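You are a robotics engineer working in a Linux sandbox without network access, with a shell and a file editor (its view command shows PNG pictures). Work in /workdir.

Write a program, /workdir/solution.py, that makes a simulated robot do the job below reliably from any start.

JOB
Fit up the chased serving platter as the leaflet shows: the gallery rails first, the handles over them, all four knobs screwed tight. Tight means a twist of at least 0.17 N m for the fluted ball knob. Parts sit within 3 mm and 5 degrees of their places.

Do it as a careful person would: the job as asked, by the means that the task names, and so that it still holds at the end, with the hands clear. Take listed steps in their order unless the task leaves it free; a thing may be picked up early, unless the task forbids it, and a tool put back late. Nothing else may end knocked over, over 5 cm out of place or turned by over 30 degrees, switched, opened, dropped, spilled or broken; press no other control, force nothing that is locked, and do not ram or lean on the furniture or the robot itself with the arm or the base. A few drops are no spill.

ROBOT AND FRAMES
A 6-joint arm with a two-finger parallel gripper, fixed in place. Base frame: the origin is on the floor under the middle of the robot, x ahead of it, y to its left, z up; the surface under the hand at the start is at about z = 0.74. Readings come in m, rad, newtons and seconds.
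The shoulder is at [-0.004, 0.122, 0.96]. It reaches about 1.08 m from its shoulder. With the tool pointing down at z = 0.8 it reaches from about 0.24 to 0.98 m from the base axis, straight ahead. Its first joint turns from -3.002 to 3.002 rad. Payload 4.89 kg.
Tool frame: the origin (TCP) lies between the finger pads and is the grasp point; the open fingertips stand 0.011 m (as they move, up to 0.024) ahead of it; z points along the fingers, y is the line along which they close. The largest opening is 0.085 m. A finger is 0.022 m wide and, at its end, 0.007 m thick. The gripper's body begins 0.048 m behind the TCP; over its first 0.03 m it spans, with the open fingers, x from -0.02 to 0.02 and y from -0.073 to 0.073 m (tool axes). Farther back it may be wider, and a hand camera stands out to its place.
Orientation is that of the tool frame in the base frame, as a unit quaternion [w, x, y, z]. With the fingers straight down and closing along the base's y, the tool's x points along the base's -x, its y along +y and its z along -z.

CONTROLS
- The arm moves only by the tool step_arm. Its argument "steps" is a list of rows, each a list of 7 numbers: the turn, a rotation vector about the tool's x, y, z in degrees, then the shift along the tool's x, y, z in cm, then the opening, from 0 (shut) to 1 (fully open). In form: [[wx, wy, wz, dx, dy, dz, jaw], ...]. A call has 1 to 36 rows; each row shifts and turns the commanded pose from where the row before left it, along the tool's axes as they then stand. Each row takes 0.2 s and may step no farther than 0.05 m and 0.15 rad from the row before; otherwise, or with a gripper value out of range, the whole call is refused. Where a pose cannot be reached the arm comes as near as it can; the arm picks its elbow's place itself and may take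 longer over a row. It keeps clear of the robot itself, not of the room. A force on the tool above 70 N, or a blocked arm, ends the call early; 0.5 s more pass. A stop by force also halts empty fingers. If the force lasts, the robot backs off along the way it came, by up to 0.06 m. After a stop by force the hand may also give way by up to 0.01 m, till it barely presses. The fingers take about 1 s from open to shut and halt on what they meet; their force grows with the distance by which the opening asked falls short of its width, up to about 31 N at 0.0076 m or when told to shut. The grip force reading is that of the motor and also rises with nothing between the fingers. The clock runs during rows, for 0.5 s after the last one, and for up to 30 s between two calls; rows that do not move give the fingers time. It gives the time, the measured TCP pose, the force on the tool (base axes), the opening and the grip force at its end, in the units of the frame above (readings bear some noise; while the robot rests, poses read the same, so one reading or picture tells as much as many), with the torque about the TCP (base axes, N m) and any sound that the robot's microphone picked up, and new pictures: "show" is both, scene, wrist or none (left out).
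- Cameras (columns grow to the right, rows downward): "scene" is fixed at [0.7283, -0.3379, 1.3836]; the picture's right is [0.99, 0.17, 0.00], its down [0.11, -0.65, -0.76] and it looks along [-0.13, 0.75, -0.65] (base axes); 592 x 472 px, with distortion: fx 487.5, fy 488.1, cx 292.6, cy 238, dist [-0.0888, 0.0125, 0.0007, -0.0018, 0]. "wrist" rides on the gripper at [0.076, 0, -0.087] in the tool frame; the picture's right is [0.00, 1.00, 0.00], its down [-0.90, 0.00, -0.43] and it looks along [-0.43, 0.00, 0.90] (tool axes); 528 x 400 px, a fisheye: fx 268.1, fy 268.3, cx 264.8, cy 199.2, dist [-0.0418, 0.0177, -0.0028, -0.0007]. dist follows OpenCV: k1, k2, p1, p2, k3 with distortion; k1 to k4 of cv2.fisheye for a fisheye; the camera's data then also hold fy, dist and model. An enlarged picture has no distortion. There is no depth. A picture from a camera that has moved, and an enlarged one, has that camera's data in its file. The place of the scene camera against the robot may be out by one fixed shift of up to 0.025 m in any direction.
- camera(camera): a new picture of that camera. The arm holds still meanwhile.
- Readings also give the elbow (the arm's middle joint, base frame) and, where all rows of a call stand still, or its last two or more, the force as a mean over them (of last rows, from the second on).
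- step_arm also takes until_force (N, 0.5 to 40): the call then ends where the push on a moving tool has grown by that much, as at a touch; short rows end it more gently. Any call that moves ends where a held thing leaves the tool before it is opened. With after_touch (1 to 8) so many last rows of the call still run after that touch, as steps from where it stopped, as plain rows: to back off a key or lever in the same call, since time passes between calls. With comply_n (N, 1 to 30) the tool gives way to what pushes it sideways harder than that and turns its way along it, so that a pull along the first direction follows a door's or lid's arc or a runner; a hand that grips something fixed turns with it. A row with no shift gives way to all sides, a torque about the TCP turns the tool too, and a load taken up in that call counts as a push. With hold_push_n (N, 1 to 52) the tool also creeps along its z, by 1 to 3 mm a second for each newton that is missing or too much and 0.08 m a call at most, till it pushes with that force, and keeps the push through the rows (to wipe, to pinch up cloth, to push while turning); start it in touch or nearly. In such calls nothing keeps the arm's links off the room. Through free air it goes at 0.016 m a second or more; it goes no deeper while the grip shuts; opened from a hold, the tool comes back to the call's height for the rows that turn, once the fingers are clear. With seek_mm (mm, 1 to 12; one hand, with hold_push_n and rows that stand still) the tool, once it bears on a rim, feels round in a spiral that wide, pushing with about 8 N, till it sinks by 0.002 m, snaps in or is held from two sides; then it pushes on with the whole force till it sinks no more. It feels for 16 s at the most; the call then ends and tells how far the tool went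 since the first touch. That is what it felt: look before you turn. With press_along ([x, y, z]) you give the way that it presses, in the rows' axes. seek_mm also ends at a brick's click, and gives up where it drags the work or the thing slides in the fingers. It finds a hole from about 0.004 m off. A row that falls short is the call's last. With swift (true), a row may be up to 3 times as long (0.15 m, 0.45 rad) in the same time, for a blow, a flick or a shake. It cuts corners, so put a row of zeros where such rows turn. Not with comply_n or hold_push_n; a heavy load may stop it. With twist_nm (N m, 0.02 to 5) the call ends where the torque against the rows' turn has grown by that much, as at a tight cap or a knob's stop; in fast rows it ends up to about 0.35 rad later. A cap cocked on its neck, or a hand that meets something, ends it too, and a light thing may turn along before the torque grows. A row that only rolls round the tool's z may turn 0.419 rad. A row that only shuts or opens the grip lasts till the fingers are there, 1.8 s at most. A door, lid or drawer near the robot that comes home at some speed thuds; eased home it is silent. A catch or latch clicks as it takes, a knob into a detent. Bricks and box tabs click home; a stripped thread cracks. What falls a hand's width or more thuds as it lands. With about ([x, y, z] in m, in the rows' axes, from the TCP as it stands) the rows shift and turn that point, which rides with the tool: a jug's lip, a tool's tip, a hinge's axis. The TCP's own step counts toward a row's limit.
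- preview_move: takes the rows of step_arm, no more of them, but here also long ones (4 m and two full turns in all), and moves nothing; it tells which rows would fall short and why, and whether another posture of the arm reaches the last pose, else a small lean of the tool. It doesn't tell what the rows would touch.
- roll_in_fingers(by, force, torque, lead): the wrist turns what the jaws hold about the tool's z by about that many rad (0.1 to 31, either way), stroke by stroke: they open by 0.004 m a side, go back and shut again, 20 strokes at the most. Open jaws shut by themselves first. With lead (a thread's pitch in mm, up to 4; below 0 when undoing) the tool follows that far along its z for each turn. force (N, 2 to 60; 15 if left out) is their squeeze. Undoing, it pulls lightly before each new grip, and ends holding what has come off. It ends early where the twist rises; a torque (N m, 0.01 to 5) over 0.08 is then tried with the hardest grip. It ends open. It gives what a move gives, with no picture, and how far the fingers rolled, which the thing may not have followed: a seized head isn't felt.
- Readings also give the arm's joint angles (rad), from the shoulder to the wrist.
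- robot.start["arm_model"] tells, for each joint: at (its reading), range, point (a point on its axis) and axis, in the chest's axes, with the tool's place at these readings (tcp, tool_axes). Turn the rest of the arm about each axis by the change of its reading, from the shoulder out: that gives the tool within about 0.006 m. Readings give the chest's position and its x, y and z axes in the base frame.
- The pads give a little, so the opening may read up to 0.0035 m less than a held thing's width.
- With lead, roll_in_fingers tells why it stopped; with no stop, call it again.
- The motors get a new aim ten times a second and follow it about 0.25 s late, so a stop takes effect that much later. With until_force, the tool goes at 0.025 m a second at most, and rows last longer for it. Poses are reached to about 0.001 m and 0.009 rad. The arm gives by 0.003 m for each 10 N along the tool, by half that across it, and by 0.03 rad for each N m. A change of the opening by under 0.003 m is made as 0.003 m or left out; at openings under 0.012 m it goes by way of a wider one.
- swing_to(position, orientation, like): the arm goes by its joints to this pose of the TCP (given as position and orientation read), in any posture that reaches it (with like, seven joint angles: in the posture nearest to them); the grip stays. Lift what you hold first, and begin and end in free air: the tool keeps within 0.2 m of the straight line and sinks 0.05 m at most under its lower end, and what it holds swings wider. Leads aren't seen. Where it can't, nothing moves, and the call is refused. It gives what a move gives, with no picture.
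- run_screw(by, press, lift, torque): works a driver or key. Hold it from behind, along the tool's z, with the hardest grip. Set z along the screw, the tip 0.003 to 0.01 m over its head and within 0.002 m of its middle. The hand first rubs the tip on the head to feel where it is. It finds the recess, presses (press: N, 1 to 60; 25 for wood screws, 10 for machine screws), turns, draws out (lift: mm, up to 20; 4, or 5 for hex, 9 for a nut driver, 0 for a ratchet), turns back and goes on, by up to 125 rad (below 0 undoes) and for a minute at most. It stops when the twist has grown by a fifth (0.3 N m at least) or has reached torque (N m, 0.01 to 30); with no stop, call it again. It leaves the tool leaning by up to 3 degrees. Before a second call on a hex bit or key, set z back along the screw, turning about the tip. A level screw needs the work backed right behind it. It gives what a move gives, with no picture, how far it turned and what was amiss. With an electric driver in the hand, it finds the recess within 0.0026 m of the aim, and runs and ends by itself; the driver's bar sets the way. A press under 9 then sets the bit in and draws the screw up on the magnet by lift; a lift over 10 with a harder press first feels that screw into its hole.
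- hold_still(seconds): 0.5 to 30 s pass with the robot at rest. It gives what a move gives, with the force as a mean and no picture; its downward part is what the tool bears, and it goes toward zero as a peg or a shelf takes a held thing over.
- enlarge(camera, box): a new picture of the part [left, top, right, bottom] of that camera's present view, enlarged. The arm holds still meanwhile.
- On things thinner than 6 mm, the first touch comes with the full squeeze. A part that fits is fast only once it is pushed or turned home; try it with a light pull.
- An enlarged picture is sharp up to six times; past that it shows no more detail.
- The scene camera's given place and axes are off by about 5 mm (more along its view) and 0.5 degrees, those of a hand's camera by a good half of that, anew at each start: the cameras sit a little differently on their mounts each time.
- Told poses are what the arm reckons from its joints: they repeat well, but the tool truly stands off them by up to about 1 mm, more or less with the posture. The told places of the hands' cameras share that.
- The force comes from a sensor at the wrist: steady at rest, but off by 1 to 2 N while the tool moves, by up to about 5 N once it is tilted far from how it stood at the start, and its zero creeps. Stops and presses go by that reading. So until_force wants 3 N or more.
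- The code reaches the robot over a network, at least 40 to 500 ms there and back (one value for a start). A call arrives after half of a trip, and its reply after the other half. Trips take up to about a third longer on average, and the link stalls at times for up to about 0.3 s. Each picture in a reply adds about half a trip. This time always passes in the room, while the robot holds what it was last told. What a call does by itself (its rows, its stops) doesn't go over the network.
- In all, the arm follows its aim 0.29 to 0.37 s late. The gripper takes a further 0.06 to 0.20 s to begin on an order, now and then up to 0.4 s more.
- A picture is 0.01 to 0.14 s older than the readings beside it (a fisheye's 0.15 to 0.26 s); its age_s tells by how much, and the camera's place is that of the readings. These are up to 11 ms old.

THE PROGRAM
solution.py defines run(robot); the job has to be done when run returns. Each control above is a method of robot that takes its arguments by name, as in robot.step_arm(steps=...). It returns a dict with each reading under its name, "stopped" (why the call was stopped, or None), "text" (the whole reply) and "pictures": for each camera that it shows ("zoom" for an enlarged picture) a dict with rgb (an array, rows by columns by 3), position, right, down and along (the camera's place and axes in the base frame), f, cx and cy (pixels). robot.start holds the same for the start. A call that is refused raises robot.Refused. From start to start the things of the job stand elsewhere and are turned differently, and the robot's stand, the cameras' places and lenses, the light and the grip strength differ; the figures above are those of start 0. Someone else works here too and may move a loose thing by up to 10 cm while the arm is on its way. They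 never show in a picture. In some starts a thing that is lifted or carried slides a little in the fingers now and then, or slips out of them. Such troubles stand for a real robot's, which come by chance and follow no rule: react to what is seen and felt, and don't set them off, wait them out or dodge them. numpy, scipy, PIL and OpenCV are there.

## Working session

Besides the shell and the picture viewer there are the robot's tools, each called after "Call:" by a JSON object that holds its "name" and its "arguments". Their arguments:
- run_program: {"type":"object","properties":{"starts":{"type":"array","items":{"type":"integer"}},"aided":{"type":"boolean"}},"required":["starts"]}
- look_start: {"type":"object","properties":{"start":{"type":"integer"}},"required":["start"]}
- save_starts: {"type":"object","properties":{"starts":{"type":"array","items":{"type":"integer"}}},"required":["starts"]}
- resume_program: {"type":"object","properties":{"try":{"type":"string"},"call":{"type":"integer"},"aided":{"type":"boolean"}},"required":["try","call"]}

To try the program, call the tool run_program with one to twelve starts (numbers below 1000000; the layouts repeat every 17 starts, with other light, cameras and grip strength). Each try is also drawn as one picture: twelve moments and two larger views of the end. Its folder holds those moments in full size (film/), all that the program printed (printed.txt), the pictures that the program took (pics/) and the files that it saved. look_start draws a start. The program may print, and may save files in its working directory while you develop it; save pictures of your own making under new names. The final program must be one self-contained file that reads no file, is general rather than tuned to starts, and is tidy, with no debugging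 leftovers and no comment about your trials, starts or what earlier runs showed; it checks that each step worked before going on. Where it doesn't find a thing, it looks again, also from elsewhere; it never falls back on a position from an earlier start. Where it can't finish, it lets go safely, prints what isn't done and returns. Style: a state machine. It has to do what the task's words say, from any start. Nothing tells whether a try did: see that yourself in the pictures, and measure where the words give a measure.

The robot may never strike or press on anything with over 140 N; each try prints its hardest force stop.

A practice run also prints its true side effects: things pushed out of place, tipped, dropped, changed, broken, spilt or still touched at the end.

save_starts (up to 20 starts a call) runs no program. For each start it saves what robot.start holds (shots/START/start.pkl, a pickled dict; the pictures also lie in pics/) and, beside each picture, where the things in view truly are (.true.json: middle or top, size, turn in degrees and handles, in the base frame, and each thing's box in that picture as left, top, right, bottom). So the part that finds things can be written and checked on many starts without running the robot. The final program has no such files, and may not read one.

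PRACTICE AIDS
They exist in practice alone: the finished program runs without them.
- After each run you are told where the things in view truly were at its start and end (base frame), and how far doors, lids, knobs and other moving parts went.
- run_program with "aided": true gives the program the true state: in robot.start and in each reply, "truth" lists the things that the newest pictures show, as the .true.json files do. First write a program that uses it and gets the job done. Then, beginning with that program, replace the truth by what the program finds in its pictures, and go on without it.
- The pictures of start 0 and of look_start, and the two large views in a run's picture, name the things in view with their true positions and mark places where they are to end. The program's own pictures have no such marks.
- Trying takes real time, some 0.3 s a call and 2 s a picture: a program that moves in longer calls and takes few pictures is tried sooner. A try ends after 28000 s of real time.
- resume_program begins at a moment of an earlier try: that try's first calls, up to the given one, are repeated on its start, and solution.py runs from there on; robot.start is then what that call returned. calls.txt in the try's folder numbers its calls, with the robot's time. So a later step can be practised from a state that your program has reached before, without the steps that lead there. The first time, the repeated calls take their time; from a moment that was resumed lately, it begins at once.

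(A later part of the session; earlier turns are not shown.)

```bash
cd /workdir; cat src/50_inspect.py src/60_plan.py; cat tmp/mz.py; ls runs/030_start600; head -c 1500 runs/030_start600/calls.txt
```

```text
# ---------------------------------------------------------------- finding and measuring

ANYHOW = (0.03, 0.03, 0.02, 0.1, 0.1, 0.3)      # how far a pose may be off: shifts, then turns
BARELY = (0.002, 0.002, 0.0002, 0.001, 0.001, 0.004)
UNTURNED = (0.01, 0.01, 0.01, 1e-4, 1e-4, 1e-4)
ENDWISE = (0.03, 0.03, 0.02, 1e-4, 0.2, 0.3)    # two eyes do not tell how a bar is rolled


def fit_standing_bar(guess, views, reach):
    """A bar by its eyes, or None. A rail that shows its countersinks is upside down."""
    kind = guess.kind
    seen = [(k, find_eye(view, guess.features[k], UP, kind.rim, reach)) for k, view in views if k < 2]
    pose, _, kept = fit_pose(guess.pose, guess.model, seen, ENDWISE)
    trace(kind.name, len(kept), [s and (round(s.score, 2), round(s.sunk, 2)) for _, s in seen], pose.p, 1e3 * (pose.p - guess.pose.p))  #dbg
    if len(kept) < 3:
        return None
    if kind is RAIL and np.mean([sighting.sunk for _, sighting in kept]) > 0.075:
        pose = pose.nudged([0, 0, kind.top, np.pi, 0, 0])
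    return Part(kind, pose)


def fit_lying_bar(guess, views):
    """A rail by the outlines of its ends, or a handle by its arch. None if they do not show."""
    pose, model = guess.pose, np.vstack([guess.model, CROWN])
    for reach in (0.028, 0.004):
        if guess.kind is RAIL:
            seen = [(k, find_outline(view, RAIL.profile, pose.at(model[k]), pose.R[:, 2], reach)) for k, view in views]
        else:
            seen = [(k, find_crown(view, pose, reach)) for k, view in views if k == 2]
        pose, _, kept = fit_pose(pose, model, seen, ENDWISE if guess.kind is RAIL else UNTURNED)
    trace("lying", guess.kind.name, len(kept), [s and round(s.score, 2) for _, s in seen], pose.p, pose.R[:, 2], 1e3 * (pose.p - guess.pose.p))  #dbg
    plain = len(kept) >= max(2, len(seen) - 1) and np.mean([sighting.score for _, sighting in kept]) > 0.41
    return Part(guess.kind, pose) if plain else None


class Inspector:
    """Takes the hand camera to where it can see, and makes poses of what it sees."""

    def __init__(self, robot, arm, bench):
        self.arm, self.bench, self.camera = arm, bench, Camera(robot, arm)
        self.surveys = 0
        self.stud_views = []    # (stud, view) from the newest measurement of the platter

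    def survey(self):
        """Look the whole work place over, each time from other places. Gives the platter's and the parts' rough poses."""
        rows, columns = (((-0.11, 0.13), np.linspace(-0.39, 0.39, 4)),
                         ((-0.13, 0.06, 0.24), np.linspace(-0.48, 0.48, 5)))[self.surveys % 2]
        views = []
        for k, row in enumerate(rows):
            for column in columns[::(-1) ** k]:
                target = self.bench.board.at([row, column, 0])
                if self.bench.stand(target, self.bench.yaw, 0.33, 0.04):
                    views.append(self.camera.look(target, 0.17))
        self.surveys += 1
        board = self.bench.board = refine_board(views, self.bench.board)
        plane = board.shifted(0.01 * UP)
        found = spot_parts(views, plane) + spot_lying_bars(views, plane)
        return spot_platter(views, board), [(score, part) for score, middle, part in found if board.local(middle)[0] < 0.3]

    def knobs_on_plate(self, platter):
        """The likeliest places, as (score, part), of knobs that have fallen on the plate. There they hardly stand out."""
        plane = platter.shifted((KNOB.top - STUD_HEIGHT) * platter.R[:, 2])
        yaw = self.arm.plane_of(Pose(plane.p, tool_axes(0))) + 0.7 * (self.surveys % 3 - 1)
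        if not self.bench.stand(plane.p, yaw, 0.24, 0.0):
            return []
        found = [(score, point) for cell in plane.at(list(product((-0.075, 0, 0.075), (-0.03, 0.03), [0])))
                 for score, point in spot_knobs(self.camera.look(cell, 0.07), Pose(cell, plane.R), 0.33)
                 if np.all(np.abs(plane.local(point)[:2]) < STUDS[0, :2] - 0.008)]
        trace("on plate", [(round(s, 2), p[:2].round(3).tolist()) for s, p in thin_out(found, 0.016)[:5]])  #dbg
        return [(score, knob_at(point)) for score, point in thin_out(found, 0.016)[:2]]

    def platter(self, guess, tops, swing):
        """The platter's exact pose, or None if it is not there. tops tells for some studs what is uppermost on them.

        The first time, more views are taken, and they also tell how the camera sits on the hand.
        """
        first = self.camera.mount is CAMERA
        model = STUDS + np.outer([tops.get(k) is KNOB for k in range(4)], UP) * (KNOB.seat + KNOB.top)
        yaw = self.arm.plane_of(Pose(guess.p, tool_axes(0)))
        self.stud_views = []
        for roll, orbit in [(swing, 0.3), (swing, -0.3)] + first * [(2.1, 0), (0, 0), (-2.1, 0)]:
            if self.bench.stand(guess.p, yaw + roll, 0.3, 0.055, orbit=orbit):
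                self.stud_views += [(k, self.camera.look(guess.at(model[k]), 0.034)) for k in range(4)]
        views = [(k, view) for k, view in self.stud_views if k in tops]
        pose = guess
        for reach in (0.016, 0.003):
            points, axis = pose.at(model), pose.R[:, 2]
            seen = [(k, find_outline(view, KNOB.profile, points[k], axis, reach) if tops[k] is KNOB
                     else find_stud(view, points[k], axis, reach, tops[k])) for k, view in views]
            pose, mount, kept = fit_pose(pose, model, seen, ANYHOW, CAMERA if first else None, stray=0.0005)
            for _, view in self.stud_views:
                view.mount = mount or view.mount
        trace("platter", len(kept), len(views), pose.p, np.degrees(pose.R[:2, 2]), np.degrees(bearing(pose.R[:, 0])), mount and 1e3 * (mount.p - CAMERA.p))  #dbg
        if len(kept) < max(5, 0.6 * len(views)) or len({k for k, _ in kept}) < 3:
            return None
        self.camera.mount = mount or self.camera.mount
        return pose

    def on_seat(self, seat, platter):
        """How far each eye of a part, or a knob, is off its seat, in the platter's axes. None if no part shows there."""
        part, axis = seat.part(platter), platter.R[:, 2]
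        seen = [(n, find_outline(view, KNOB.profile, point + 0.003 * axis, axis, 0.007) if seat.kind is KNOB
                 else find_rim(view, point, axis, seat.kind.rim, 0.005))
                for n, point in enumerate(part.features) for k, view in self.stud_views if k == seat.studs[n]]
        pose, _, kept = fit_pose(part.pose, part.model, seen, ENDWISE)
        offsets = (pose.at(part.model) - part.features) @ platter.R
        trace("on seat", len(kept), [s and round(s.score, 2) for _, s in seen], np.round(1e3 * offsets, 1).tolist())  #dbg
        return offsets if len(kept) >= 2 * len(seat.studs) else None

    def studs_from_here(self, platter, tops):
        """Sightings of the studs named in tops, from where the hand is."""
        tips = platter.at(STUDS)
        return [(k, find_stud(self.camera.look(tips[k], 0.022), tips[k], platter.R[:, 2], 0.0045, under))
                for k, under in tops.items()]

    def part(self, guess):
        """A part's exact pose, or None if it is not about where it is thought to be."""
        return self.knob(guess) if guess.kind is KNOB else self.bar(guess)

    def bar(self, guess):
        """A rail or a handle. One that was last known to lean may have stood up, or fallen on that side."""
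        kind, standing, lying = guess.kind, guess.turned(UP), guess.fallen()
        leans, middle = guess.tilt > 0.15, standing.features.mean(0)
        marks = [*standing.features] + [lying.pose.at(CROWN)] * (leans and kind is HANDLE)
        yaw = self.bench.easy_yaw(bearing(guess.pose.R[:, 0]), middle)
        views = [(k, self.camera.look(mark, 0.03 if k < 2 else 0.055)) for side in (0.05, -0.05)
                 if self.bench.stand(middle, yaw, 0.12 + 0.6 * kind.span, kind.span / 2 - 0.03, side)
                 for k, mark in enumerate(marks)]
        return (fit_standing_bar(standing, views, 0.016) or fit_standing_bar(standing, views, 0.03)
                or (fit_lying_bar(lying, views) if leans else None))

    def knob(self, guess):
        middle = guess.features[0]
        yaw = self.arm.plane_of(Pose(middle, tool_axes(0)))
        views = [self.camera.look(middle, 0.032) for back, side in ((0.07, 0.06), (-0.01, 0), (0.07, -0.06))
                 if self.bench.stand(middle, yaw, 0.2, back, side)]
        if len(views) < 2:
            return None
        middle, axis, score = find_knob(views, middle, 0.016)
        trace("knob", round(score, 2), middle, axis, 1e3 * (middle - guess.features[0]))  #dbg
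        if score < 0.3:
            return None
        axis = UP if angle_between(axis, UP) < 0.6 else axis
        return Part(KNOB, Pose(middle - KNOB.top * axis, frame(ASKEW, axis)))

    def glimpse(self, part, reach):
        """How far a knob, or the eye of a bar nearest the camera, shows from where it should be, in the tool's axes.

        One view does not tell its distance, so it is taken to lie as far along the tool as it should. None if not seen.
        """
        if part.kind is not KNOB and part.tilt > np.pi / 2:
            part = part.turned(-part.pose.R[:, 2])
        point = max(part.features, key=lambda feature: self.arm.pose.local(feature)[0])
        view, axis = self.camera.look(point, part.kind.rim + reach), part.pose.R[:, 2]
        if part.kind is KNOB:
            sighting = find_outline(view, KNOB.profile, point, axis, reach)
        else:
            sighting = find_eye(view, point, axis, part.kind.rim, reach)
        trace("glimpse", sighting and (round(sighting.score, 2), (1e3 * (view.tool.local(view.onto(sighting.point, point, view.tool.R[:, 2])) - self.arm.pose.local(point))).round(2).tolist()[:2], round(1e3 * (view.tool.local(sighting.point) - self.arm.pose.local(point))[2], 1)), self.arm.reading["width"])  #dbg
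        return sighting and view.tool.local(view.onto(sighting.point, point, view.tool.R[:, 2])) - self.arm.pose.local(point)


# ---------------------------------------------------------------- planning grips, ways and resting places

LAST_RESORT = 0.012             # the cost of a grip that is only good for getting a part out of a tight place
KNOB_HEADROOM = 0.03            # at this height over the felt a knob passes over the loose ones


@dataclass
class Grip:
    tool: Pose
    opening: float
    width: float                # at which the fingers should halt on the part
    square: bool                # whether the part then lies in the fingers as it has to for fitting


def drawn_back(tool):
    """The pose from which the fingers go in to a part, and to which they come out."""
    return tool.nudged([0, 0, -0.045, 0, 0, 0])


def knob_grips(knob):
    """Poses of the tool that take a knob, each with its cost. One that lies is best taken with its top toward the camera."""
    if knob.tilt < 0.6:
        grips = [(Pose(knob.pose.p + KNOB.hold[1] * UP, tool_axes(yaw)), 0.0) for yaw in np.arange(24) * np.pi / 12]
    else:
        grips = []
        for skew in np.arange(-10, 11) * 0.3:
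            tool = Pose(knob.features[0], tool_axes(bearing(-knob.pose.R[:, 2]) + skew, 0.2)).nudged([0, 0, -0.0135, 0, 0, 0])
            awry = abs(skew) * np.sin(max(knob.tilt, np.pi / 2))
            grips.append((tool, 0.01 * awry if awry < 0.31 else LAST_RESORT + 0.001 * awry))
    for (tool, cost), side, (aside, lean) in product(list(grips), (-1, 1), ((0.005, 0), (0.003, 0.35), (0.003, 0.6))):
        tool = tool.swung(-side * lean * tool.R[:, 1], knob.features[0])
        grips.append((tool.nudged([side * aside, 0, -0.013 * lean, 0, 0, 0]), cost + LAST_RESORT + 0.008 * lean))
    return grips


def bar_grips(bar):
    """Poses of the tool that take a rail or a handle, each with its cost. A lying handle is taken ready to be stood up."""
    kind = bar.kind
    if not bar.lying:
        stance = bar.pose if bar.tilt < np.pi / 2 else bar.pose.nudged([0, 0, kind.top, np.pi, 0, 0])
        holds = [(kind.hold[0], 0.0)] + [(x, LAST_RESORT + 0.02 * abs(x)) for x in (-0.1, -0.06, 0.06, 0.1) if kind is RAIL]
        return [(stance.nudged([0, 0, 0, 0, 0, yaw]) * Pose(np.array([x, 0, kind.hold[1]]), tool_axes(0)), cost)
                for x, cost in holds for yaw in (0, np.pi)]
    if kind is RAIL:
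        past, holds = 0.0055, [([x, 0, RAIL.top / 2], 0.0, LAST_RESORT * (x != 0)) for x in (0, -0.05, 0.05)]
    else:
        past, holds = 0.0027, [(CROWN, 0.17, 0.0), (CROWN, -0.3, LAST_RESORT)]
    grips = []
    for (hold, lean, cost), end in product(holds, (1, -1)):
        way = -UP * np.cos(lean) - unit(bar.pose.R[:, 2] * [1, 1, 0]) * np.sin(lean)
        grips.append((Pose(bar.pose.at(hold) + (past - FINGERTIP) * way, frame(end * bar.pose.R[:, 0], way)), cost))
    return grips


def plan_grip(bench, part, obstacles):
    """The grip that takes the part with the most room, the least lean and the least roll."""
    ground = part.points()[:, 2].min()
    on_felt = ground > bench.board.p[2] - 0.004
    if ground > bench.board.p[2] + 0.006:
        obstacles = obstacles[obstacles[:, 2] > ground + 0.004]     # the plate on which it lies is not in the way
    elif not on_felt:
        obstacles = np.vstack([obstacles] + [bench.board.at(line) for inset in (0, 0.02, 0.04)
                                             for line in rectangle(BOARD_SIZE - inset, 0.008)])
    width = RAIL.top if part.lying and part.kind is RAIL else part.kind.width
    options, openings = [], [width + 0.008] if part.lying else [part.kind.opening, width + 0.009]
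    for (wanted, cost), opening in product(knob_grips(part) if part.kind is KNOB else bar_grips(part), openings):
        tool = bench.leaned(wanted, wanted.at([0, 0, 0.012]), opening)
        if tool:
            lean = angle_between(tool.R[:, 2], wanted.R[:, 2])
            clear = min(clearance(tool, opening, obstacles), clearance(tool, width, obstacles))
            room = min(clear, 0.008) + 0.1 * opening if clear > 0.0007 else 30 * clear - 5 * LAST_RESORT
            square = lean < 1e-3 and not cost and part.tilt < 0.6 and (on_felt or part.kind is not KNOB)
            merit = room - cost - 0.02 * lean - 0.0003 * abs(bench.arm.roll_of(tool))
            options.append((merit, Grip(tool, opening, width, square)))
    if not options:
        raise Trouble(f"a {part.kind.name} is out of reach")
    return max(options, key=lambda option: option[0])[1]


def plan_roll(bench, rail, obstacles, room):
    """Poses of the tool that pinch a rail by the top of an eye and roll it past its tipping point, or None.

    A rail on its side is rolled toward its foot, one that is upside down either way. It has to stay flat on the felt.
    The pinch is shallow, since the lower finger would otherwise meet the felt and lift the rail.
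    """
    top, half = rail.pose.R[:, 2], RAIL.top / 2
    feet = rail.features - half * (top + UP)
    heights = feet[:, 2] - bench.board.p[2]
    feet -= np.outer(heights, UP)
    along, options = unit(feet[1] - feet[0]), []
    for way in (np.cross(UP, along), np.cross(along, UP)):
        rolled = feet + RAIL.top * way
        inside = (BOARD_SIZE / 2 - np.abs(bench.board.local(np.vstack([feet, rolled]))[:, :2])).min()
        beside = clearance(Pose(rolled.mean(0) + RAIL.hold[1] * UP, frame(along, -UP)), RAIL.width + 0.009, obstacles)
        if way @ top > 0.5 or np.abs(heights).max() > 0.005 or min(inside, beside) < room:
            continue
        for foot, facing in product(feet, (along, -along)):
            pinch = Pose(foot + (RAIL.top - 0.004 + FINGERTIP) * UP, frame(facing, -UP))
            tools = [pinch.swung(angle * np.cross(UP, way), foot + half * way) for angle in np.linspace(0, 1.02, 9)]
            if all(bench.allows(tool, RAIL.top) for tool in [drawn_back(tools[-1]), *tools]):
                clear = min(clearance(tool, RAIL.top, obstacles) for tool in tools)
                options += [(min(clear, 0.02) - 0.001 * abs(bench.arm.roll_of(pinch)), tools)] * (clear > room)
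    return max(options, key=lambda option: option[0])[1] if options else None


def plan_low_way(bench, goal, hang, obstacles):
    """Poses of the tool that take a held knob to over the goal, each as low as the things about it allow."""
    def clear(tool):
        return bench.allows(tool) and all(clearance(tool, width, obstacles) > 0.015 for width in (0.0, KNOB.width))

    levels = bench.board.p[2] + hang + np.arange(KNOB_HEADROOM, HEADROOM, 0.004)
    return [next(filter(clear, (Pose(np.append(tool.p[:2], level), tool.R) for level in levels)), bench.above(tool, hang))
            for tool in [bench.arm.aim, *bench.arm.path(bench.arm.aim, goal, 0.005)]]


def free_spots(bench, points, obstacles):
    """Poses at which a thing with these points lies clear on the felt; the roomiest and nearest come first."""
    spots = np.array(list(product(np.linspace(-0.12, 0.12, 13), np.linspace(-0.36, 0.36, 49), [0])))
    ground = cKDTree(bench.board.local(obstacles)[:, :2])
    far = np.linalg.norm(bench.board.at(spots) - bench.arm.pose.p, axis=1)
    found = []
    for yaw in np.arange(-18, 18) * np.pi / 18:
        spread = (spots[:, None] + points[::3] @ turn(yaw * UP).T)[..., :2]
        rooms = np.minimum(3 * (BOARD_SIZE / 2 - np.abs(spread)).min((1, 2)), ground.query(spread)[0].min(1) - 0.01)
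        merits = np.minimum(rooms, 0.05) - 0.02 * far - 0.002 * abs(yaw)
        found += [(merits[k], spots[k], yaw) for k in np.nonzero(rooms > 0.005)[0]]
    return (bench.board * Pose(spot, turn(yaw * UP)) for _, spot, yaw in sorted(found, key=lambda entry: -entry[0]))


def plan_rest(bench, kind, held, obstacles):
    """A pose of the tool that sets the held part down on free felt, as upright as the hand can turn it, or None.

    A rail is laid flat on whichever side is down. If that is not its foot, there has to be room to roll it over.
    """
    arm, up = bench.arm, held.R[:, 2]
    if kind is RAIL:
        up = min([*held.R.T[1:], *-held.R.T[1:]], key=lambda axis: axis[2])
    way = unit(up * [1, 1, 0] + 1e-9)
    tilt = min(angle_between(up, -UP), 0.35 if way[0] < -0.4 else 1.22 if kind is HANDLE else 1.08)
    level = Pose(np.zeros(3), tool_axes(0) @ turn(tilt * np.cross(-UP, way)).T)
    points = Part(kind, level * held).points()
    level = level.shifted(-np.append(points[:, :2].mean(0), points[:, 2].min()))
    for spot in free_spots(bench, points + level.p, obstacles):
        tool, over = spot * level, Pose(spot.p + 0.2 * UP, tool_axes(bench.yaw))
        part = Part(kind, tool * held)
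        if (arm.reaches(over) and arm.reaches(drawn_back(tool)) and bench.allows(tool, kind.opening)
                and clearance(tool, kind.opening, obstacles) > 0.008
                and (not part.needs_rolling or plan_roll(bench, part, obstacles, 0.008))):
            return tool
    return None
import sys, glob, json, os
from PIL import Image, ImageDraw
run, a, b = sys.argv[1], int(sys.argv[2]), int(sys.argv[3])
cols = int(sys.argv[4]) if len(sys.argv)>4 else 8
S = int(sys.argv[5]) if len(sys.argv)>5 else 200
T = {int(l.split()[0]): l.split()[1] for l in open(f"runs/{run}/calls.txt") if l.split()[0].isdigit()}
fs = [f for f in sorted(glob.glob(f"runs/{run}/pics/*_zoom.png"), key=lambda f:int(os.path.basename(f).split('_')[0])) if a <= int(os.path.basename(f).split('_')[0]) <= b]
rows = (len(fs)+cols-1)//cols
M = Image.new("RGB", (cols*S, rows*S))
for i,f in enumerate(fs):
    n = int(os.path.basename(f).split('_')[0])
    im = Image.open(f).convert("RGB").resize((S,S))
    j = json.load(open(f[:-4]+".json"))
    d = ImageDraw.Draw(im); d.text((2,2), f"{n} {T.get(n)}s", fill=(255,255,0)); d.text((2,S-12), str([round(x,3) for x in j['position']]), fill=(255,255,0))
    M.paste(im, ((i%cols)*S, (i//cols)*S))
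M.save("tmp/mz.png"); print(len(fs), M.size)
calls.txt
film
film.png
pics
printed.txt
solution.py
1 2.9 s step_arm
2 4.1 s step_arm
3 5.1 s step_arm
4 8.6 s step_arm
5 8.8 s enlarge
6 11.6 s step_arm
7 11.8 s enlarge
8 14.6 s step_arm
9 14.8 s enlarge
10 17.6 s step_arm
11 17.7 s enlarge
12 20.4 s step_arm
13 20.5 s enlarge
14 23.3 s step_arm
15 23.5 s enlarge
16 26.3 s step_arm
17 26.5 s enlarge
18 29.3 s step_arm
19 29.5 s enlarge
20 49.5 s step_arm
21 50.5 s step_arm
22 53.6 s step_arm
23 53.8 s enlarge
24 54.0 s enlarge
25 54.2 s enlarge
26 54.4 s enlarge
27 56.7 s step_arm
28 56.8 s enlarge
29 57.0 s enlarge
30 57.2 s enlarge
31 57.4 s enlarge
32 62.5 s step_arm
33 62.6 s enlarge
34 62.8 s enlarge
35 63.0 s enlarge
36 63.3 s enlarge
37 67.9 s step_arm
38 68.0 s enlarge
39 68.3 s enlarge
40 68.5 s enlarge
41 68.7 s enlarge
42 73.3 s step_arm
43 73.5 s enlarge
44 73.7 s enlarge
45 73.9 s enlarge
46 74.1 s enlarge
47 76.3 s step_arm
48 77.3 s step_arm
49 82.5 s step_arm
50 82.6 s enlarge
51 82.8 s enlarge
52 84.7 s step_arm
53 84.8 s enlarge
54 85.0 s enlarge
55 87.8 s step_arm
56 88.0 s enlarge
57 89.4 s step_arm
58 92.6 s step_arm
59 94.2 s step_arm
60 94.3 s enlarge
61 96.4 s step_arm
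62 99.3 s step_arm
63 100.3 s step_arm
64 101.4 s step_arm
65 103.2 s step_arm
66 104.4 s step_arm
67 106.4 s step_arm
68 110.4 s step_arm
69 110.5 s enlarge
70 113.2 s step_arm
71 113.3 s enlarge
72 116.0 s step_arm
73 116.1 s enlarge
74 118.7 s step_arm
75 118.9 s enlarge
76 121.5 s step_arm
77 121.7 s enlarge
78 124.1 s step_arm
79 124.3 s enlarge
80 126.9 s step_arm
81 127.1 s enlar
```

```bash
cd /workdir; awk '{print}' runs/030_start600/calls.txt | sed -n 225,520p | awk '{printf "%s:%s:%s  ", $1,$2,($4=="step_arm"?"S":($4=="enlarge"?"e":$4))} END {print ""}'; ls runs/030_start600/pics | head -5; python3 tmp/mz.py 030_start600 222 300 8 200
```

```text
225:380.8:e  226:383.4:S  227:383.6:e  228:386.0:S  229:386.2:e  230:388.2:S  231:388.4:e  232:391.0:S  233:391.2:e  234:393.8:S  235:393.9:e  236:396.6:S  237:396.7:e  238:399.4:S  239:399.5:e  240:427.6:S  241:428.5:S  242:433.1:S  243:433.2:e  244:433.5:e  245:433.7:e  246:433.9:e  247:436.1:S  248:436.3:e  249:436.5:e  250:436.7:e  251:436.9:e  252:438.6:S  253:439.6:S  254:443.5:S  255:443.7:e  256:446.5:S  257:446.6:e  258:449.5:S  259:449.7:e  260:452.5:S  261:452.6:e  262:455.3:S  263:455.4:e  264:458.3:S  265:458.4:e  266:461.2:S  267:461.4:e  268:464.2:S  269:464.4:e  270:483.8:S  271:484.8:S  272:488.0:S  273:488.1:e  274:488.3:e  275:488.5:e  276:488.7:e  277:491.0:S  278:491.1:e  279:491.3:e  280:491.5:e  281:491.7:e  282:493.4:S  283:494.4:S  284:498.0:S  285:498.1:e  286:498.3:e  287:500.2:S  288:500.3:e  289:500.5:e  290:502.4:S  291:503.4:S  292:505.3:S  293:505.5:e  294:505.7:e  295:507.5:S  296:507.7:e  297:507.9:e  298:511.1:S  299:512.3:S  300:515.5:S  301:517.0:S  302:519.0:S  303:523.1:S  304:524.5:S  305:525.8:S  306:527.0:S  307:528.2:S  308:529.4:S  309:530.6:S  310:531.7:S  311:533.3:S  312:534.9:S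  313:536.1:S  314:537.9:S  315:540.0:S  316:540.2:e  317:540.4:e  318:542.2:S  319:542.4:e  320:542.6:e  321:544.2:S  322:545.2:S  323:547.7:S  324:547.9:e  325:550.5:S  326:550.6:e  327:553.3:S  328:553.4:e  329:556.1:S  330:556.3:e  331:558.9:S  332:559.1:e  333:561.5:S  334:561.7:e  335:564.3:S  336:564.4:e  337:567.1:S  338:567.2:e  339:569.9:S  340:570.0:e  341:572.5:S  342:572.6:e  343:574.6:S  344:574.8:e  345:577.2:S  346:577.4:e  347:580.0:S  348:580.2:e  349:582.8:S  350:583.0:e  351:585.6:S  352:585.8:e  353:617.0:S  354:618.0:S  355:623.8:S  356:623.9:e  357:624.1:e  358:624.3:e  359:624.5:e  360:626.8:S  361:626.9:e  362:627.2:e  363:627.4:e  364:627.6:e  365:629.4:S  366:630.4:S  367:634.8:S  368:634.9:e  369:635.1:e  370:637.0:S  371:637.1:e  372:637.3:e  373:640.6:S  374:640.7:e  375:642.0:S  376:645.1:S  377:650.9:S  378:652.3:S  379:654.1:S  380:655.4:S  381:657.2:S  382:659.6:S  383:659.7:e  384:662.6:S  385:662.7:e  386:665.6:S  387:665.7:e  388:668.6:S  389:668.7:e  390:671.3:S  391:671.5:e  392:674.3:S  393:674.5:e  394:677.5:S  395:677.6:e  396:680.5:S  397:680.6:e  398:703.5:S  399:704.5:S  400:707.4:S  401:707.6:e  402:707.8:e  403:708.0:e  404:708.2:e  405:710.6:S  406:710.7:e  407:710.9:e  408:711.1:e  409:711.3:e  410:713.1:S  411:714.1:S  412:717.1:S  413:717.2:e  414:719.9:S  415:720.0:e  416:722.6:S  417:722.8:e  418:725.4:S  419:725.6:e  420:728.2:S  421:728.4:e  422:730.8:S  423:731.0:e  424:733.6:S  425:733.7:e  426:736.4:S  427:736.5:e  428:739.3:S  429:739.5:e  430:741.9:S  431:742.0:e  432:744.1:S  433:744.2:e  434:746.7:S  435:746.8:e  436:749.5:S  437:749.6:e  438:752.2:S  439:752.4:e  440:755.0:S  441:755.2:e  442:786.4:S  443:787.4:S  444:793.0:S  445:793.1:e  446:793.3:e  447:793.5:e  448:793.7:e  449:796.0:S  450:796.1:e  451:796.3:e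  452:796.5:e  453:796.8:e  454:798.6:S  455:799.6:S  456:802.0:S  457:802.1:e  458:802.4:e  459:804.2:S  460:804.3:e  461:804.5:e  462:812.0:S  463:813.2:S  464:816.3:S  465:822.1:S  466:823.5:S  467:825.0:S  468:826.4:S  469:828.2:S  470:834.0:S  471:834.1:e  472:836.9:S  473:837.1:e  474:839.9:S  475:840.1:e  476:842.9:S  477:843.0:e  478:845.7:S  479:845.8:e  480:848.7:S  481:848.8:e  482:851.6:S  483:851.8:e  484:854.6:S  485:854.8:e  486:878.2:S  487:879.2:S  488:883.2:S  489:883.6:e  490:883.8:e  491:884.0:e  492:884.2:e  493:886.5:S  494:886.6:e  495:886.8:e  496:887.0:e  497:887.3:e  498:889.1:S  499:890.1:S  500:894.3:S  501:894.4:e  502:897.0:S  503:897.2:e  504:899.8:S  505:899.9:e  506:902.6:S  507:902.7:e  508:905.4:S  509:905.5:e  510:908.0:S  511:908.1:e  512:910.8:S  513:910.9:e  514:913.5:S  515:913.7:e  516:916.3:S  517:916.5:e  518:918.9:S  519:919.1:e  520:921.1:S  
000_scene.json
000_scene.png
000_wrist.json
000_wrist.png
006_zoom.json
31 (1600, 800)
```

View /workdir/tmp/mz.png

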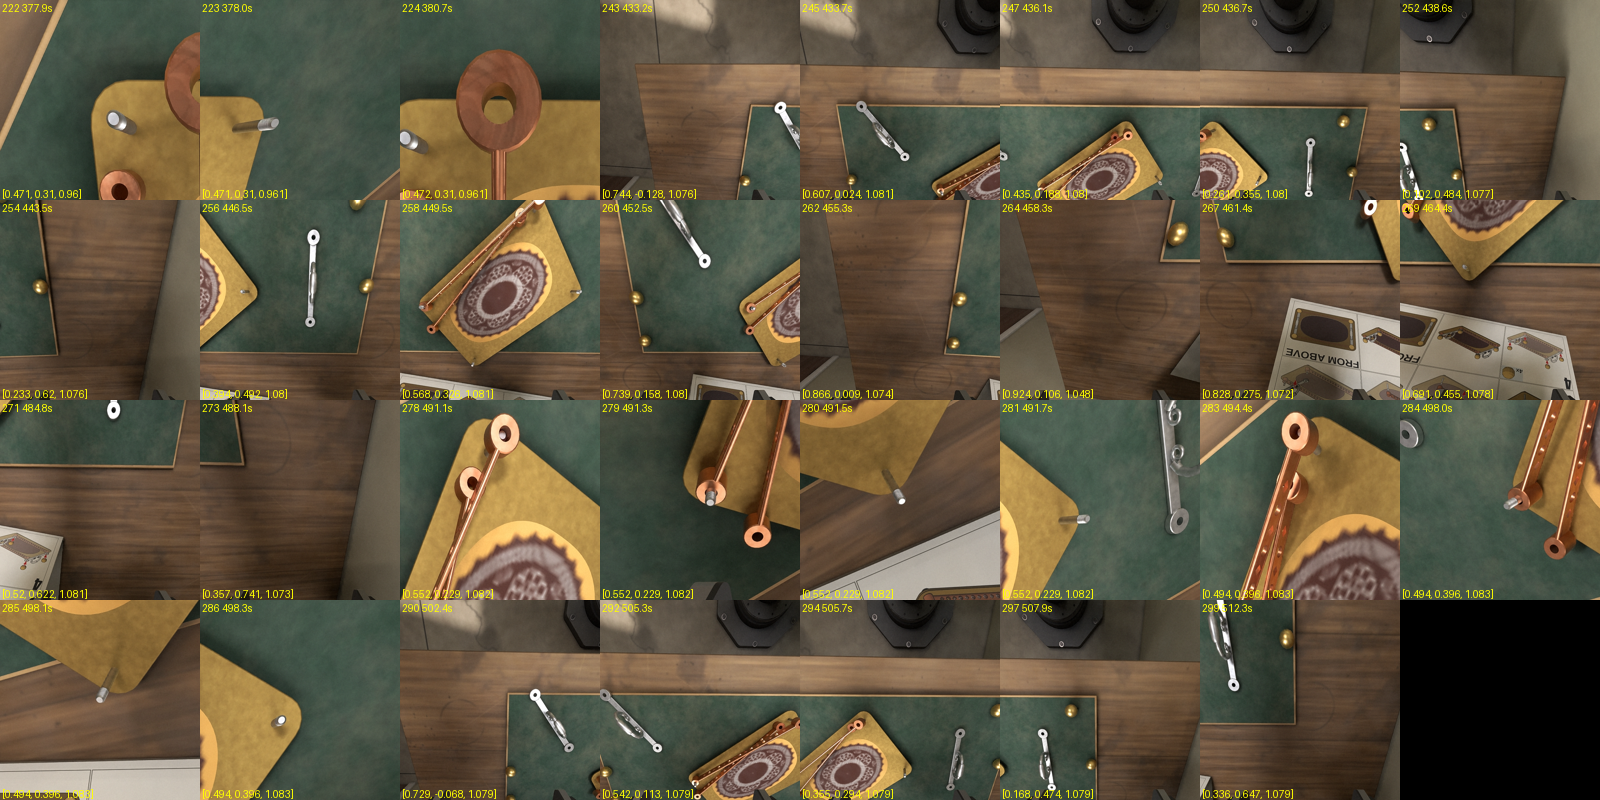

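```bash
cd /workdir; python3 tmp/mz.py 030_start600 301 440 10 160
```

```text
59 (1600, 960)
```

View /workdir/tmp/mz.png

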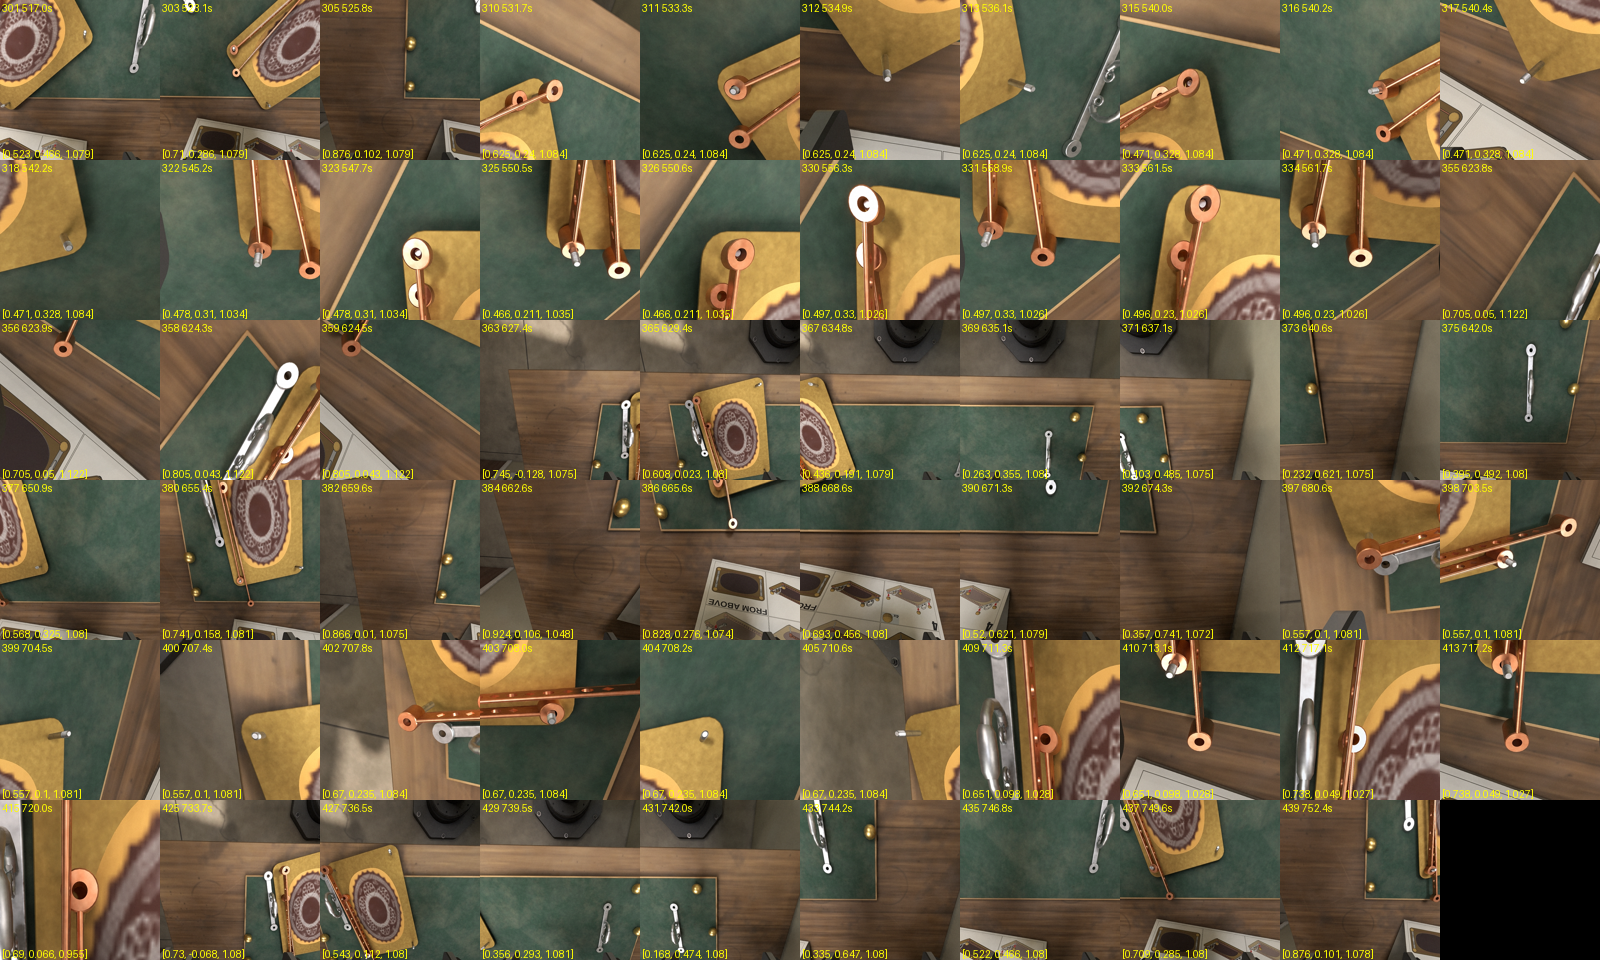

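```bash
cd /workdir; cat tmp/tail_drop.py tmp/tail_drop2.py rec.py build.py sm2.sh tmp/shifts.py; cat src/36_coarse.py
```

```text
_carry = Job.carry
_st = {"n": 0}
def carry(self, goal, nearby=False):
    rng = _st.setdefault("rng", np.random.default_rng(int(abs(self.robot.start["pictures"]["scene"]["rgb"].sum()))))
    if self.part.kind is KNOB and not self.stale and _st["n"] < 3 and rng.random() < 0.3:
        _st["n"] += 1
        way = plan_low_way(self.bench, goal, self.hang, self.obstacles())
        k = int(rng.integers(len(way)))
        self.arm.drive(way[:k + 1], 0.005, until_force=8)
        at = self.arm.pose.at(self.held.p)
        self.arm.grip(0.034); self.arm.grip(0.0)
        self.robot.hold_still(seconds=2)
        t = self.robot.camera(camera="scene").get("truth") or []
        t = t.get("things", t) if isinstance(t, dict) else t
        trace("DROP at", (1e3 * self.bench.board.local(at)).round().tolist(), "platter", (1e3 * self.platter.local(at)).round().tolist(), "knobs", [(1e3 * self.bench.board.local(np.array(x["centre"]))).round().astype(int).tolist() for x in t if "knob" in x.get("name", "")])
        raise Trouble("dropped on purpose")
    return _carry(self, goal, nearby)
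Job.carry = carry
LIMIT = 4200
_carry = Job.carry
_st = {"n": 0}
def carry(self, goal, nearby=False):
    rng = _st.setdefault("rng", np.random.default_rng(int(abs(self.robot.start["pictures"]["scene"]["rgb"].sum()))))
    if self.part.kind is KNOB and not self.stale and not nearby and _st["n"] < 2 and self.seat is not _st.get("seat") and rng.random() < 0.5:
        _st["n"] += 1; _st["seat"] = self.seat
        x, y = [(0.1, rng.uniform(-0.035, 0.035)), (rng.uniform(-0.08, 0.08), 0.055), (rng.uniform(-0.09, 0.09), rng.uniform(-0.05, 0.05))][rng.integers(3)]
        s = rng.choice([-1, 1])
        way = plan_low_way(self.bench, Pose(self.platter.at([s * x, s * y, 0]), goal.R), self.hang, self.obstacles())
        self.arm.drive(way, 0.005, until_force=8)
        at = self.arm.pose.at(self.held.p)
        self.arm.grip(0.034); self.arm.grip(0.0)
        self.robot.hold_still(seconds=2)
        t = self.robot.camera(camera="scene").get("truth") or []
        t = t.get("things", t) if isinstance(t, dict) else t
        near = [np.array(x["centre"]) for x in t if "knob" in x.get("name", "")]
        near = sorted(near, key=lambda c: np.linalg.norm(c - at + 0.04 * UP))[:1]
        trace("DROP at", (1e3 * self.platter.local(at)).round().tolist(), "now", [((1e3 * self.platter.local(c)).round().astype(int).tolist(), c.tolist()) for c in near])
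        raise Trouble("dropped on purpose")
    return _carry(self, goal, nearby)
Job.carry = carry
import pickle, traceback
np.set_printoptions(precision=4,suppress=True,linewidth=200)
class Rec:
    def __init__(s,r): s.r=r; s.start=r.start; s.Refused=r.Refused; s.log=[('start',{},s.strip(r.start))]
    def strip(s,d): return dict(d,pictures={c:{k:v for k,v in p.items() if k!='rgb'} for c,p in (d.get('pictures') or {}).items()})
    def __getattr__(s,n):
        def f(**k):
            r=getattr(s.r,n)(**k); s.log.append((n,k,s.strip(r))); return r
        return f
_run=run
def run(robot):
    r=Rec(robot)
    try: _run(r)
    except Exception: print(traceback.format_exc()[-900:])
    finally: pickle.dump(r.log,open('log.pkl','wb'))
_T=open('trace.txt','w')
def trace(*a):
    print(*[x.round(4) if isinstance(x,np.ndarray) and np.abs(x).max()<1.3 and x.shape==(3,) and x[2]>0.7 else x.round(2) if isinstance(x,np.ndarray) else round(float(x),4) if isinstance(x,float) else x for x in a],file=_T,flush=True)
LIMIT=3300
import glob,sys
s=''.join(open(f).read() for f in sorted(glob.glob('/workdir/src/*.py')))
if len(sys.argv)==1:
    s=''.join(l for l in s.splitlines(True) if not l.rstrip().endswith('#dbg'))
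for t in sys.argv[1:]: s+='\n\n'+open(t).read()
open('/workdir/solution.py','w').write(s)
compile(s,'solution.py','exec'); print(len(s.splitlines()),'lines')
#!/bin/bash
./sm.sh $1 ${2:-100} | grep -v -E "^(rail|handle) [04] |^rest|^grip.*True|^rolled None|^low" | head -${3:-40}
import sys,re,numpy as np
for s in sys.argv[2:]:
    T=open(f'runs/{sys.argv[1]}_start{s}/trace.txt').read().splitlines(); last=None; buf=[]
    print('---',s,[re.sub(r', \[0\.\d+, 0\.\d+, 0\.\d+\]','',l)[5:70] for l in T if l.startswith('DROP')])
    n=0
    for l in T:
        if l.startswith('platter'):
            num=[float(x) for x in re.findall(r'-?\d+\.?\d*(?:e-?\d+)?',l)]
            if num[0]<5: continue
            cur=np.array([num[2],num[3],num[7]])
            if last is not None and np.linalg.norm(cur[:2]-last[:2])>0.006 and n<2:
                n+=1
                print(f' moved {1e3*np.linalg.norm(cur[:2]-last[:2]):.0f} mm {cur[2]-last[2]:.0f} deg after:', ' | '.join(buf[-9:]))
            last=cur; buf=[]
        elif l.startswith('=='):
            if l.split()[1] not in('SURVEY','INSPECT','CHOOSE','RECOVER'): buf.append(l.split()[1]+'@'+l.split()[3])
        elif re.match('grip|touched|TROUBLE|low carry.*False|knob [0-9]',l): buf.append(re.sub(r'\s+',' ',l)[:75])


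def find_board(picture):
    """The felt board's pose from the scene camera, or None."""
    x, y = np.meshgrid(np.arange(-0.2, 1.2, 0.005), np.arange(-1.2, 1.2, 0.005))
    points = np.dstack([x, y, 0 * x + TABLE_Z + BOARD_THICK])
    local = Pose(picture["position"], frame(picture["right"], picture["along"])).local(points)
    flat = local[..., :2] / np.maximum(local[..., 2:], 1e-3)
    square = np.minimum((flat ** 2).sum(-1, keepdims=True), 1.2)
    flat *= 1 + picture["dist"][0] * square + picture["dist"][1] * square ** 2
    pixels = (flat * picture["f"] + [picture["cx"], picture["cy"]]).astype(np.float32)
    rgb = cv2.remap(cv2.GaussianBlur(picture["rgb"], (0, 0), 1), pixels, None, cv2.INTER_LINEAR).astype(float)
    green = (rgb[..., 1] > 1.03 * rgb[..., ::2].max(-1) + 1) & (np.hypot(x, y) < 1.2)
    green = cv2.morphologyEx(green.astype(np.uint8), cv2.MORPH_OPEN, np.ones((3, 3)))
    if not green.any():
        return None
    _, labels = cv2.connectedComponents(cv2.dilate(green, np.ones((45, 45))))
    felt = (green > 0) & (labels == np.bincount(labels[green > 0]).argmax())
    middle, (width, length), angle = cv2.minAreaRect(points[felt][:, :2].astype(np.float32))
    across = np.radians(angle + (0 if width < length else 90))
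    yaw = bearing(middle) + wrap(across - bearing(middle), np.pi)
    return Pose(np.array([*middle, TABLE_Z + BOARD_THICK]), frame(heading(yaw), UP))


def thin_out(found, apart):
    """Of entries (score, point, ...) that lie close together, only the best."""
    kept = []
    for entry in sorted(found, key=lambda entry: -entry[0]):
        if all(np.linalg.norm(entry[1] - other[1]) > apart for other in kept):
            kept.append(entry)
    return kept


def spot_knobs(view, cell, least):
    """The places about a cell, as (score, point), that look like the middle of a knob."""
    vivid, gold = (Patch(view, cell, 0.062, 0.0006, mix, crisp=0.5) for mix in (VIVID, GOLD))
    ball = outline(KNOB.profile, cell.p, UP, view.camera.p, 48)
    return vivid.peaks(0.65 * vivid.match(ball, 0.044) + 0.35 * gold.match(ball, 0.044, bright=-1), 4, least=least)


def knob_at(middle):
    return Part(KNOB, Pose(middle - KNOB.top * UP, np.eye(3)))


def spot_round_things(views, plane):
    """For each kind, the places near the plane, as (score, point), that look like its eyes or like a knob."""
    found = {RAIL: [], HANDLE: [], KNOB: []}
    cells = plane.at([[x, y, 0] for x in np.arange(-4, 7) * 0.08 for y in np.arange(-9, 10) * 0.08])
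    for view in views:
        for cell in cells[view.holds(cells, -20)]:
            patch = Patch(view, Pose(cell, plane.R), 0.062, 0.0006, VIVID, crisp=0.5)
            holes = np.maximum(*(patch.match(circle(patch.plane, r, 24), 0.044) for r in (HOLE_RADIUS, SINK_RADIUS)))
            for kind in (RAIL, HANDLE):
                rims = patch.match(circle(patch.plane, kind.rim, 32), 0.044)
                found[kind] += patch.peaks(np.minimum(maximum_filter(rims, 2), holes), 4, least=0.42)
            found[KNOB] += spot_knobs(view, patch.plane, 0.42)
    return {kind: thin_out(places, 0.016) for kind, places in found.items()}


def pair_eyes(eyes, mosaic, kind):
    """Rough poses, as (score, middle, part), of parts that join two of the eyes by a straight bar."""
    found = []
    for k, (first_score, a) in enumerate(eyes):
        for second_score, b in eyes[:k]:
            if abs(np.linalg.norm(b - a) - kind.span) < 0.013:
                pose = Pose((a + b) / 2 - kind.top * UP, frame(b - a, UP))
                lines = [stroke(*mosaic.plane.p * UP + ([a, b] + side * pose.R[:, 1]) * [1, 1, 0], 24)[2:-2]
                         for side in np.linspace(-0.009, 0.009, 13)]
                bar = np.mean(np.max([mosaic.support(line) for line in lines], axis=0))
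                found.append((min(first_score, second_score, bar), pose.p, Part(kind, pose)))
    return [entry for entry in found if entry[0] > 0.42]


def spot_parts(views, plane):
    """Rough poses of all parts that the views seem to show near the plane, as (score, middle, part)."""
    places = spot_round_things(views, plane)
    mosaic = Mosaic(views, plane, 0.6, 0.0015, VIVID)
    bars = pair_eyes(places[RAIL], mosaic, RAIL) + pair_eyes(places[HANDLE], mosaic, HANDLE)
    eyes = [eye for _, _, part in bars for eye in part.features]
    return bars + [(score, point, knob_at(point)) for score, point in places[KNOB]
                   if score > 0.62 or all(np.linalg.norm(point - eye) > 0.014 for eye in eyes)]


def side_view(kind):
    """The lines that a bar shows when it lies on its side, as (x, z, 0) in its own axes."""
    if kind is RAIL:
        holes = [circle(Pose(np.array([0.0135 * k, 0, 0]), np.eye(3)), 0.0033 if k % 2 else 0.004, 12) for k in range(-7, 8)]
        return [line + [0, RAIL.top / 2, 0] for line in holes + rectangle(np.array([0.261, RAIL.top]), 0.005)]
    arch = ARCH[:, [0, 2, 1]]
    return ([arch + side * np.cross(unit(np.gradient(arch, axis=0)), UP) for side in (-0.0035, 0.0035)]
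            + [stroke(np.array([-0.06, z, 0]), np.array([0.06, z, 0]), 15) for z in (0.0, 0.004)])


def spot_lying_bars(views, plane):
    """Rough poses, as (score, middle, part), of rails and handles that seem to lie on their sides."""
    mosaic, found = Mosaic(views, plane, 0.66, 0.0015, VIVID, sharp=30), []
    for kind, yaws, allowance in ((RAIL, np.arange(0, 180, 1.5), 0.17), (HANDLE, np.arange(0, 360, 4), -0.05)):
        found += thin_out([(score + allowance, pose.p, Part(kind, pose.nudged([0, 0, 0, -np.pi / 2, 0, 0])))
                           for score, pose in mosaic.search(side_view(kind), np.radians(yaws), count=3)], 0.07)[:2]
    return [entry for entry in found if entry[0] > 0.42]


def spot_platter(views, board):
    """The rough pose of the platter (the middle of its studs' tips), or None."""
    mosaic = Mosaic(views, board.shifted((PLATTER_HEIGHT - STUD_HEIGHT - 0.003) * UP), 0.6, 0.003, GOLD)
    score, pose = mosaic.search(rectangle(PLATE_SIZE, 0.012, 0.015), np.radians(np.arange(0, 180, 2)), bright=True)[0]
    return pose.shifted(STUD_HEIGHT * UP) if score > 0.45 else None


def refine_board(views, board):
    mosaic = Mosaic(views, board, 0.46, 0.002, VIVID)
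    score, pose = mosaic.search(rectangle(BOARD_SIZE - 0.002, 0.02), np.radians(np.arange(-4, 4.1, 0.4)))[0]
    return pose if score > 0.35 else board
```

```bash
cd /workdir; grep -h "TROUBLE" runs/0{1[5-9],2[0-9],3[01]}_*/trace.txt 2>/dev/null | sed 's/\[.*//' | sed 's/[0-9.]\+/N/g' | sort | uniq -c | sort -rn | head -30; ls runs | sed 's/_start.*//' | uniq -c
```

```text
     75 TROUBLE the knob does not come up 
     71 TROUBLE dropped on purpose 
     30 TROUBLE a part slipped out of the fingers 
     18 TROUBLE the arm fell short of its goal 
     13 TROUBLE there is no free place on the felt 
     11 TROUBLE the fingers missed the knob 
     10 TROUBLE stopped in row N: the held thing left the tool; the commanded pose is now the measured one 
      9 TROUBLE the fingers missed the rail's eye 
      8 TROUBLE the fingers missed the rail 
      8 TROUBLE something is in the way over the studs 
      2 TROUBLE a knob is stuck on its stud 
      1 TROUBLE the rail does not come up 
      1 002
      1 003
      1 004
      1 005
      1 006
      2 007
     12 008
     12 009
      2 010
     12 011
      1 012
      8 013
      8 014
     12 015
     10 016
     10 017
     10 018
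      6 019
      5 020
     12 021
      6 022
      1 023
     12 024
      1 025
      1 026
     12 027
     12 028
      6 029
     12 030
      1 031
```

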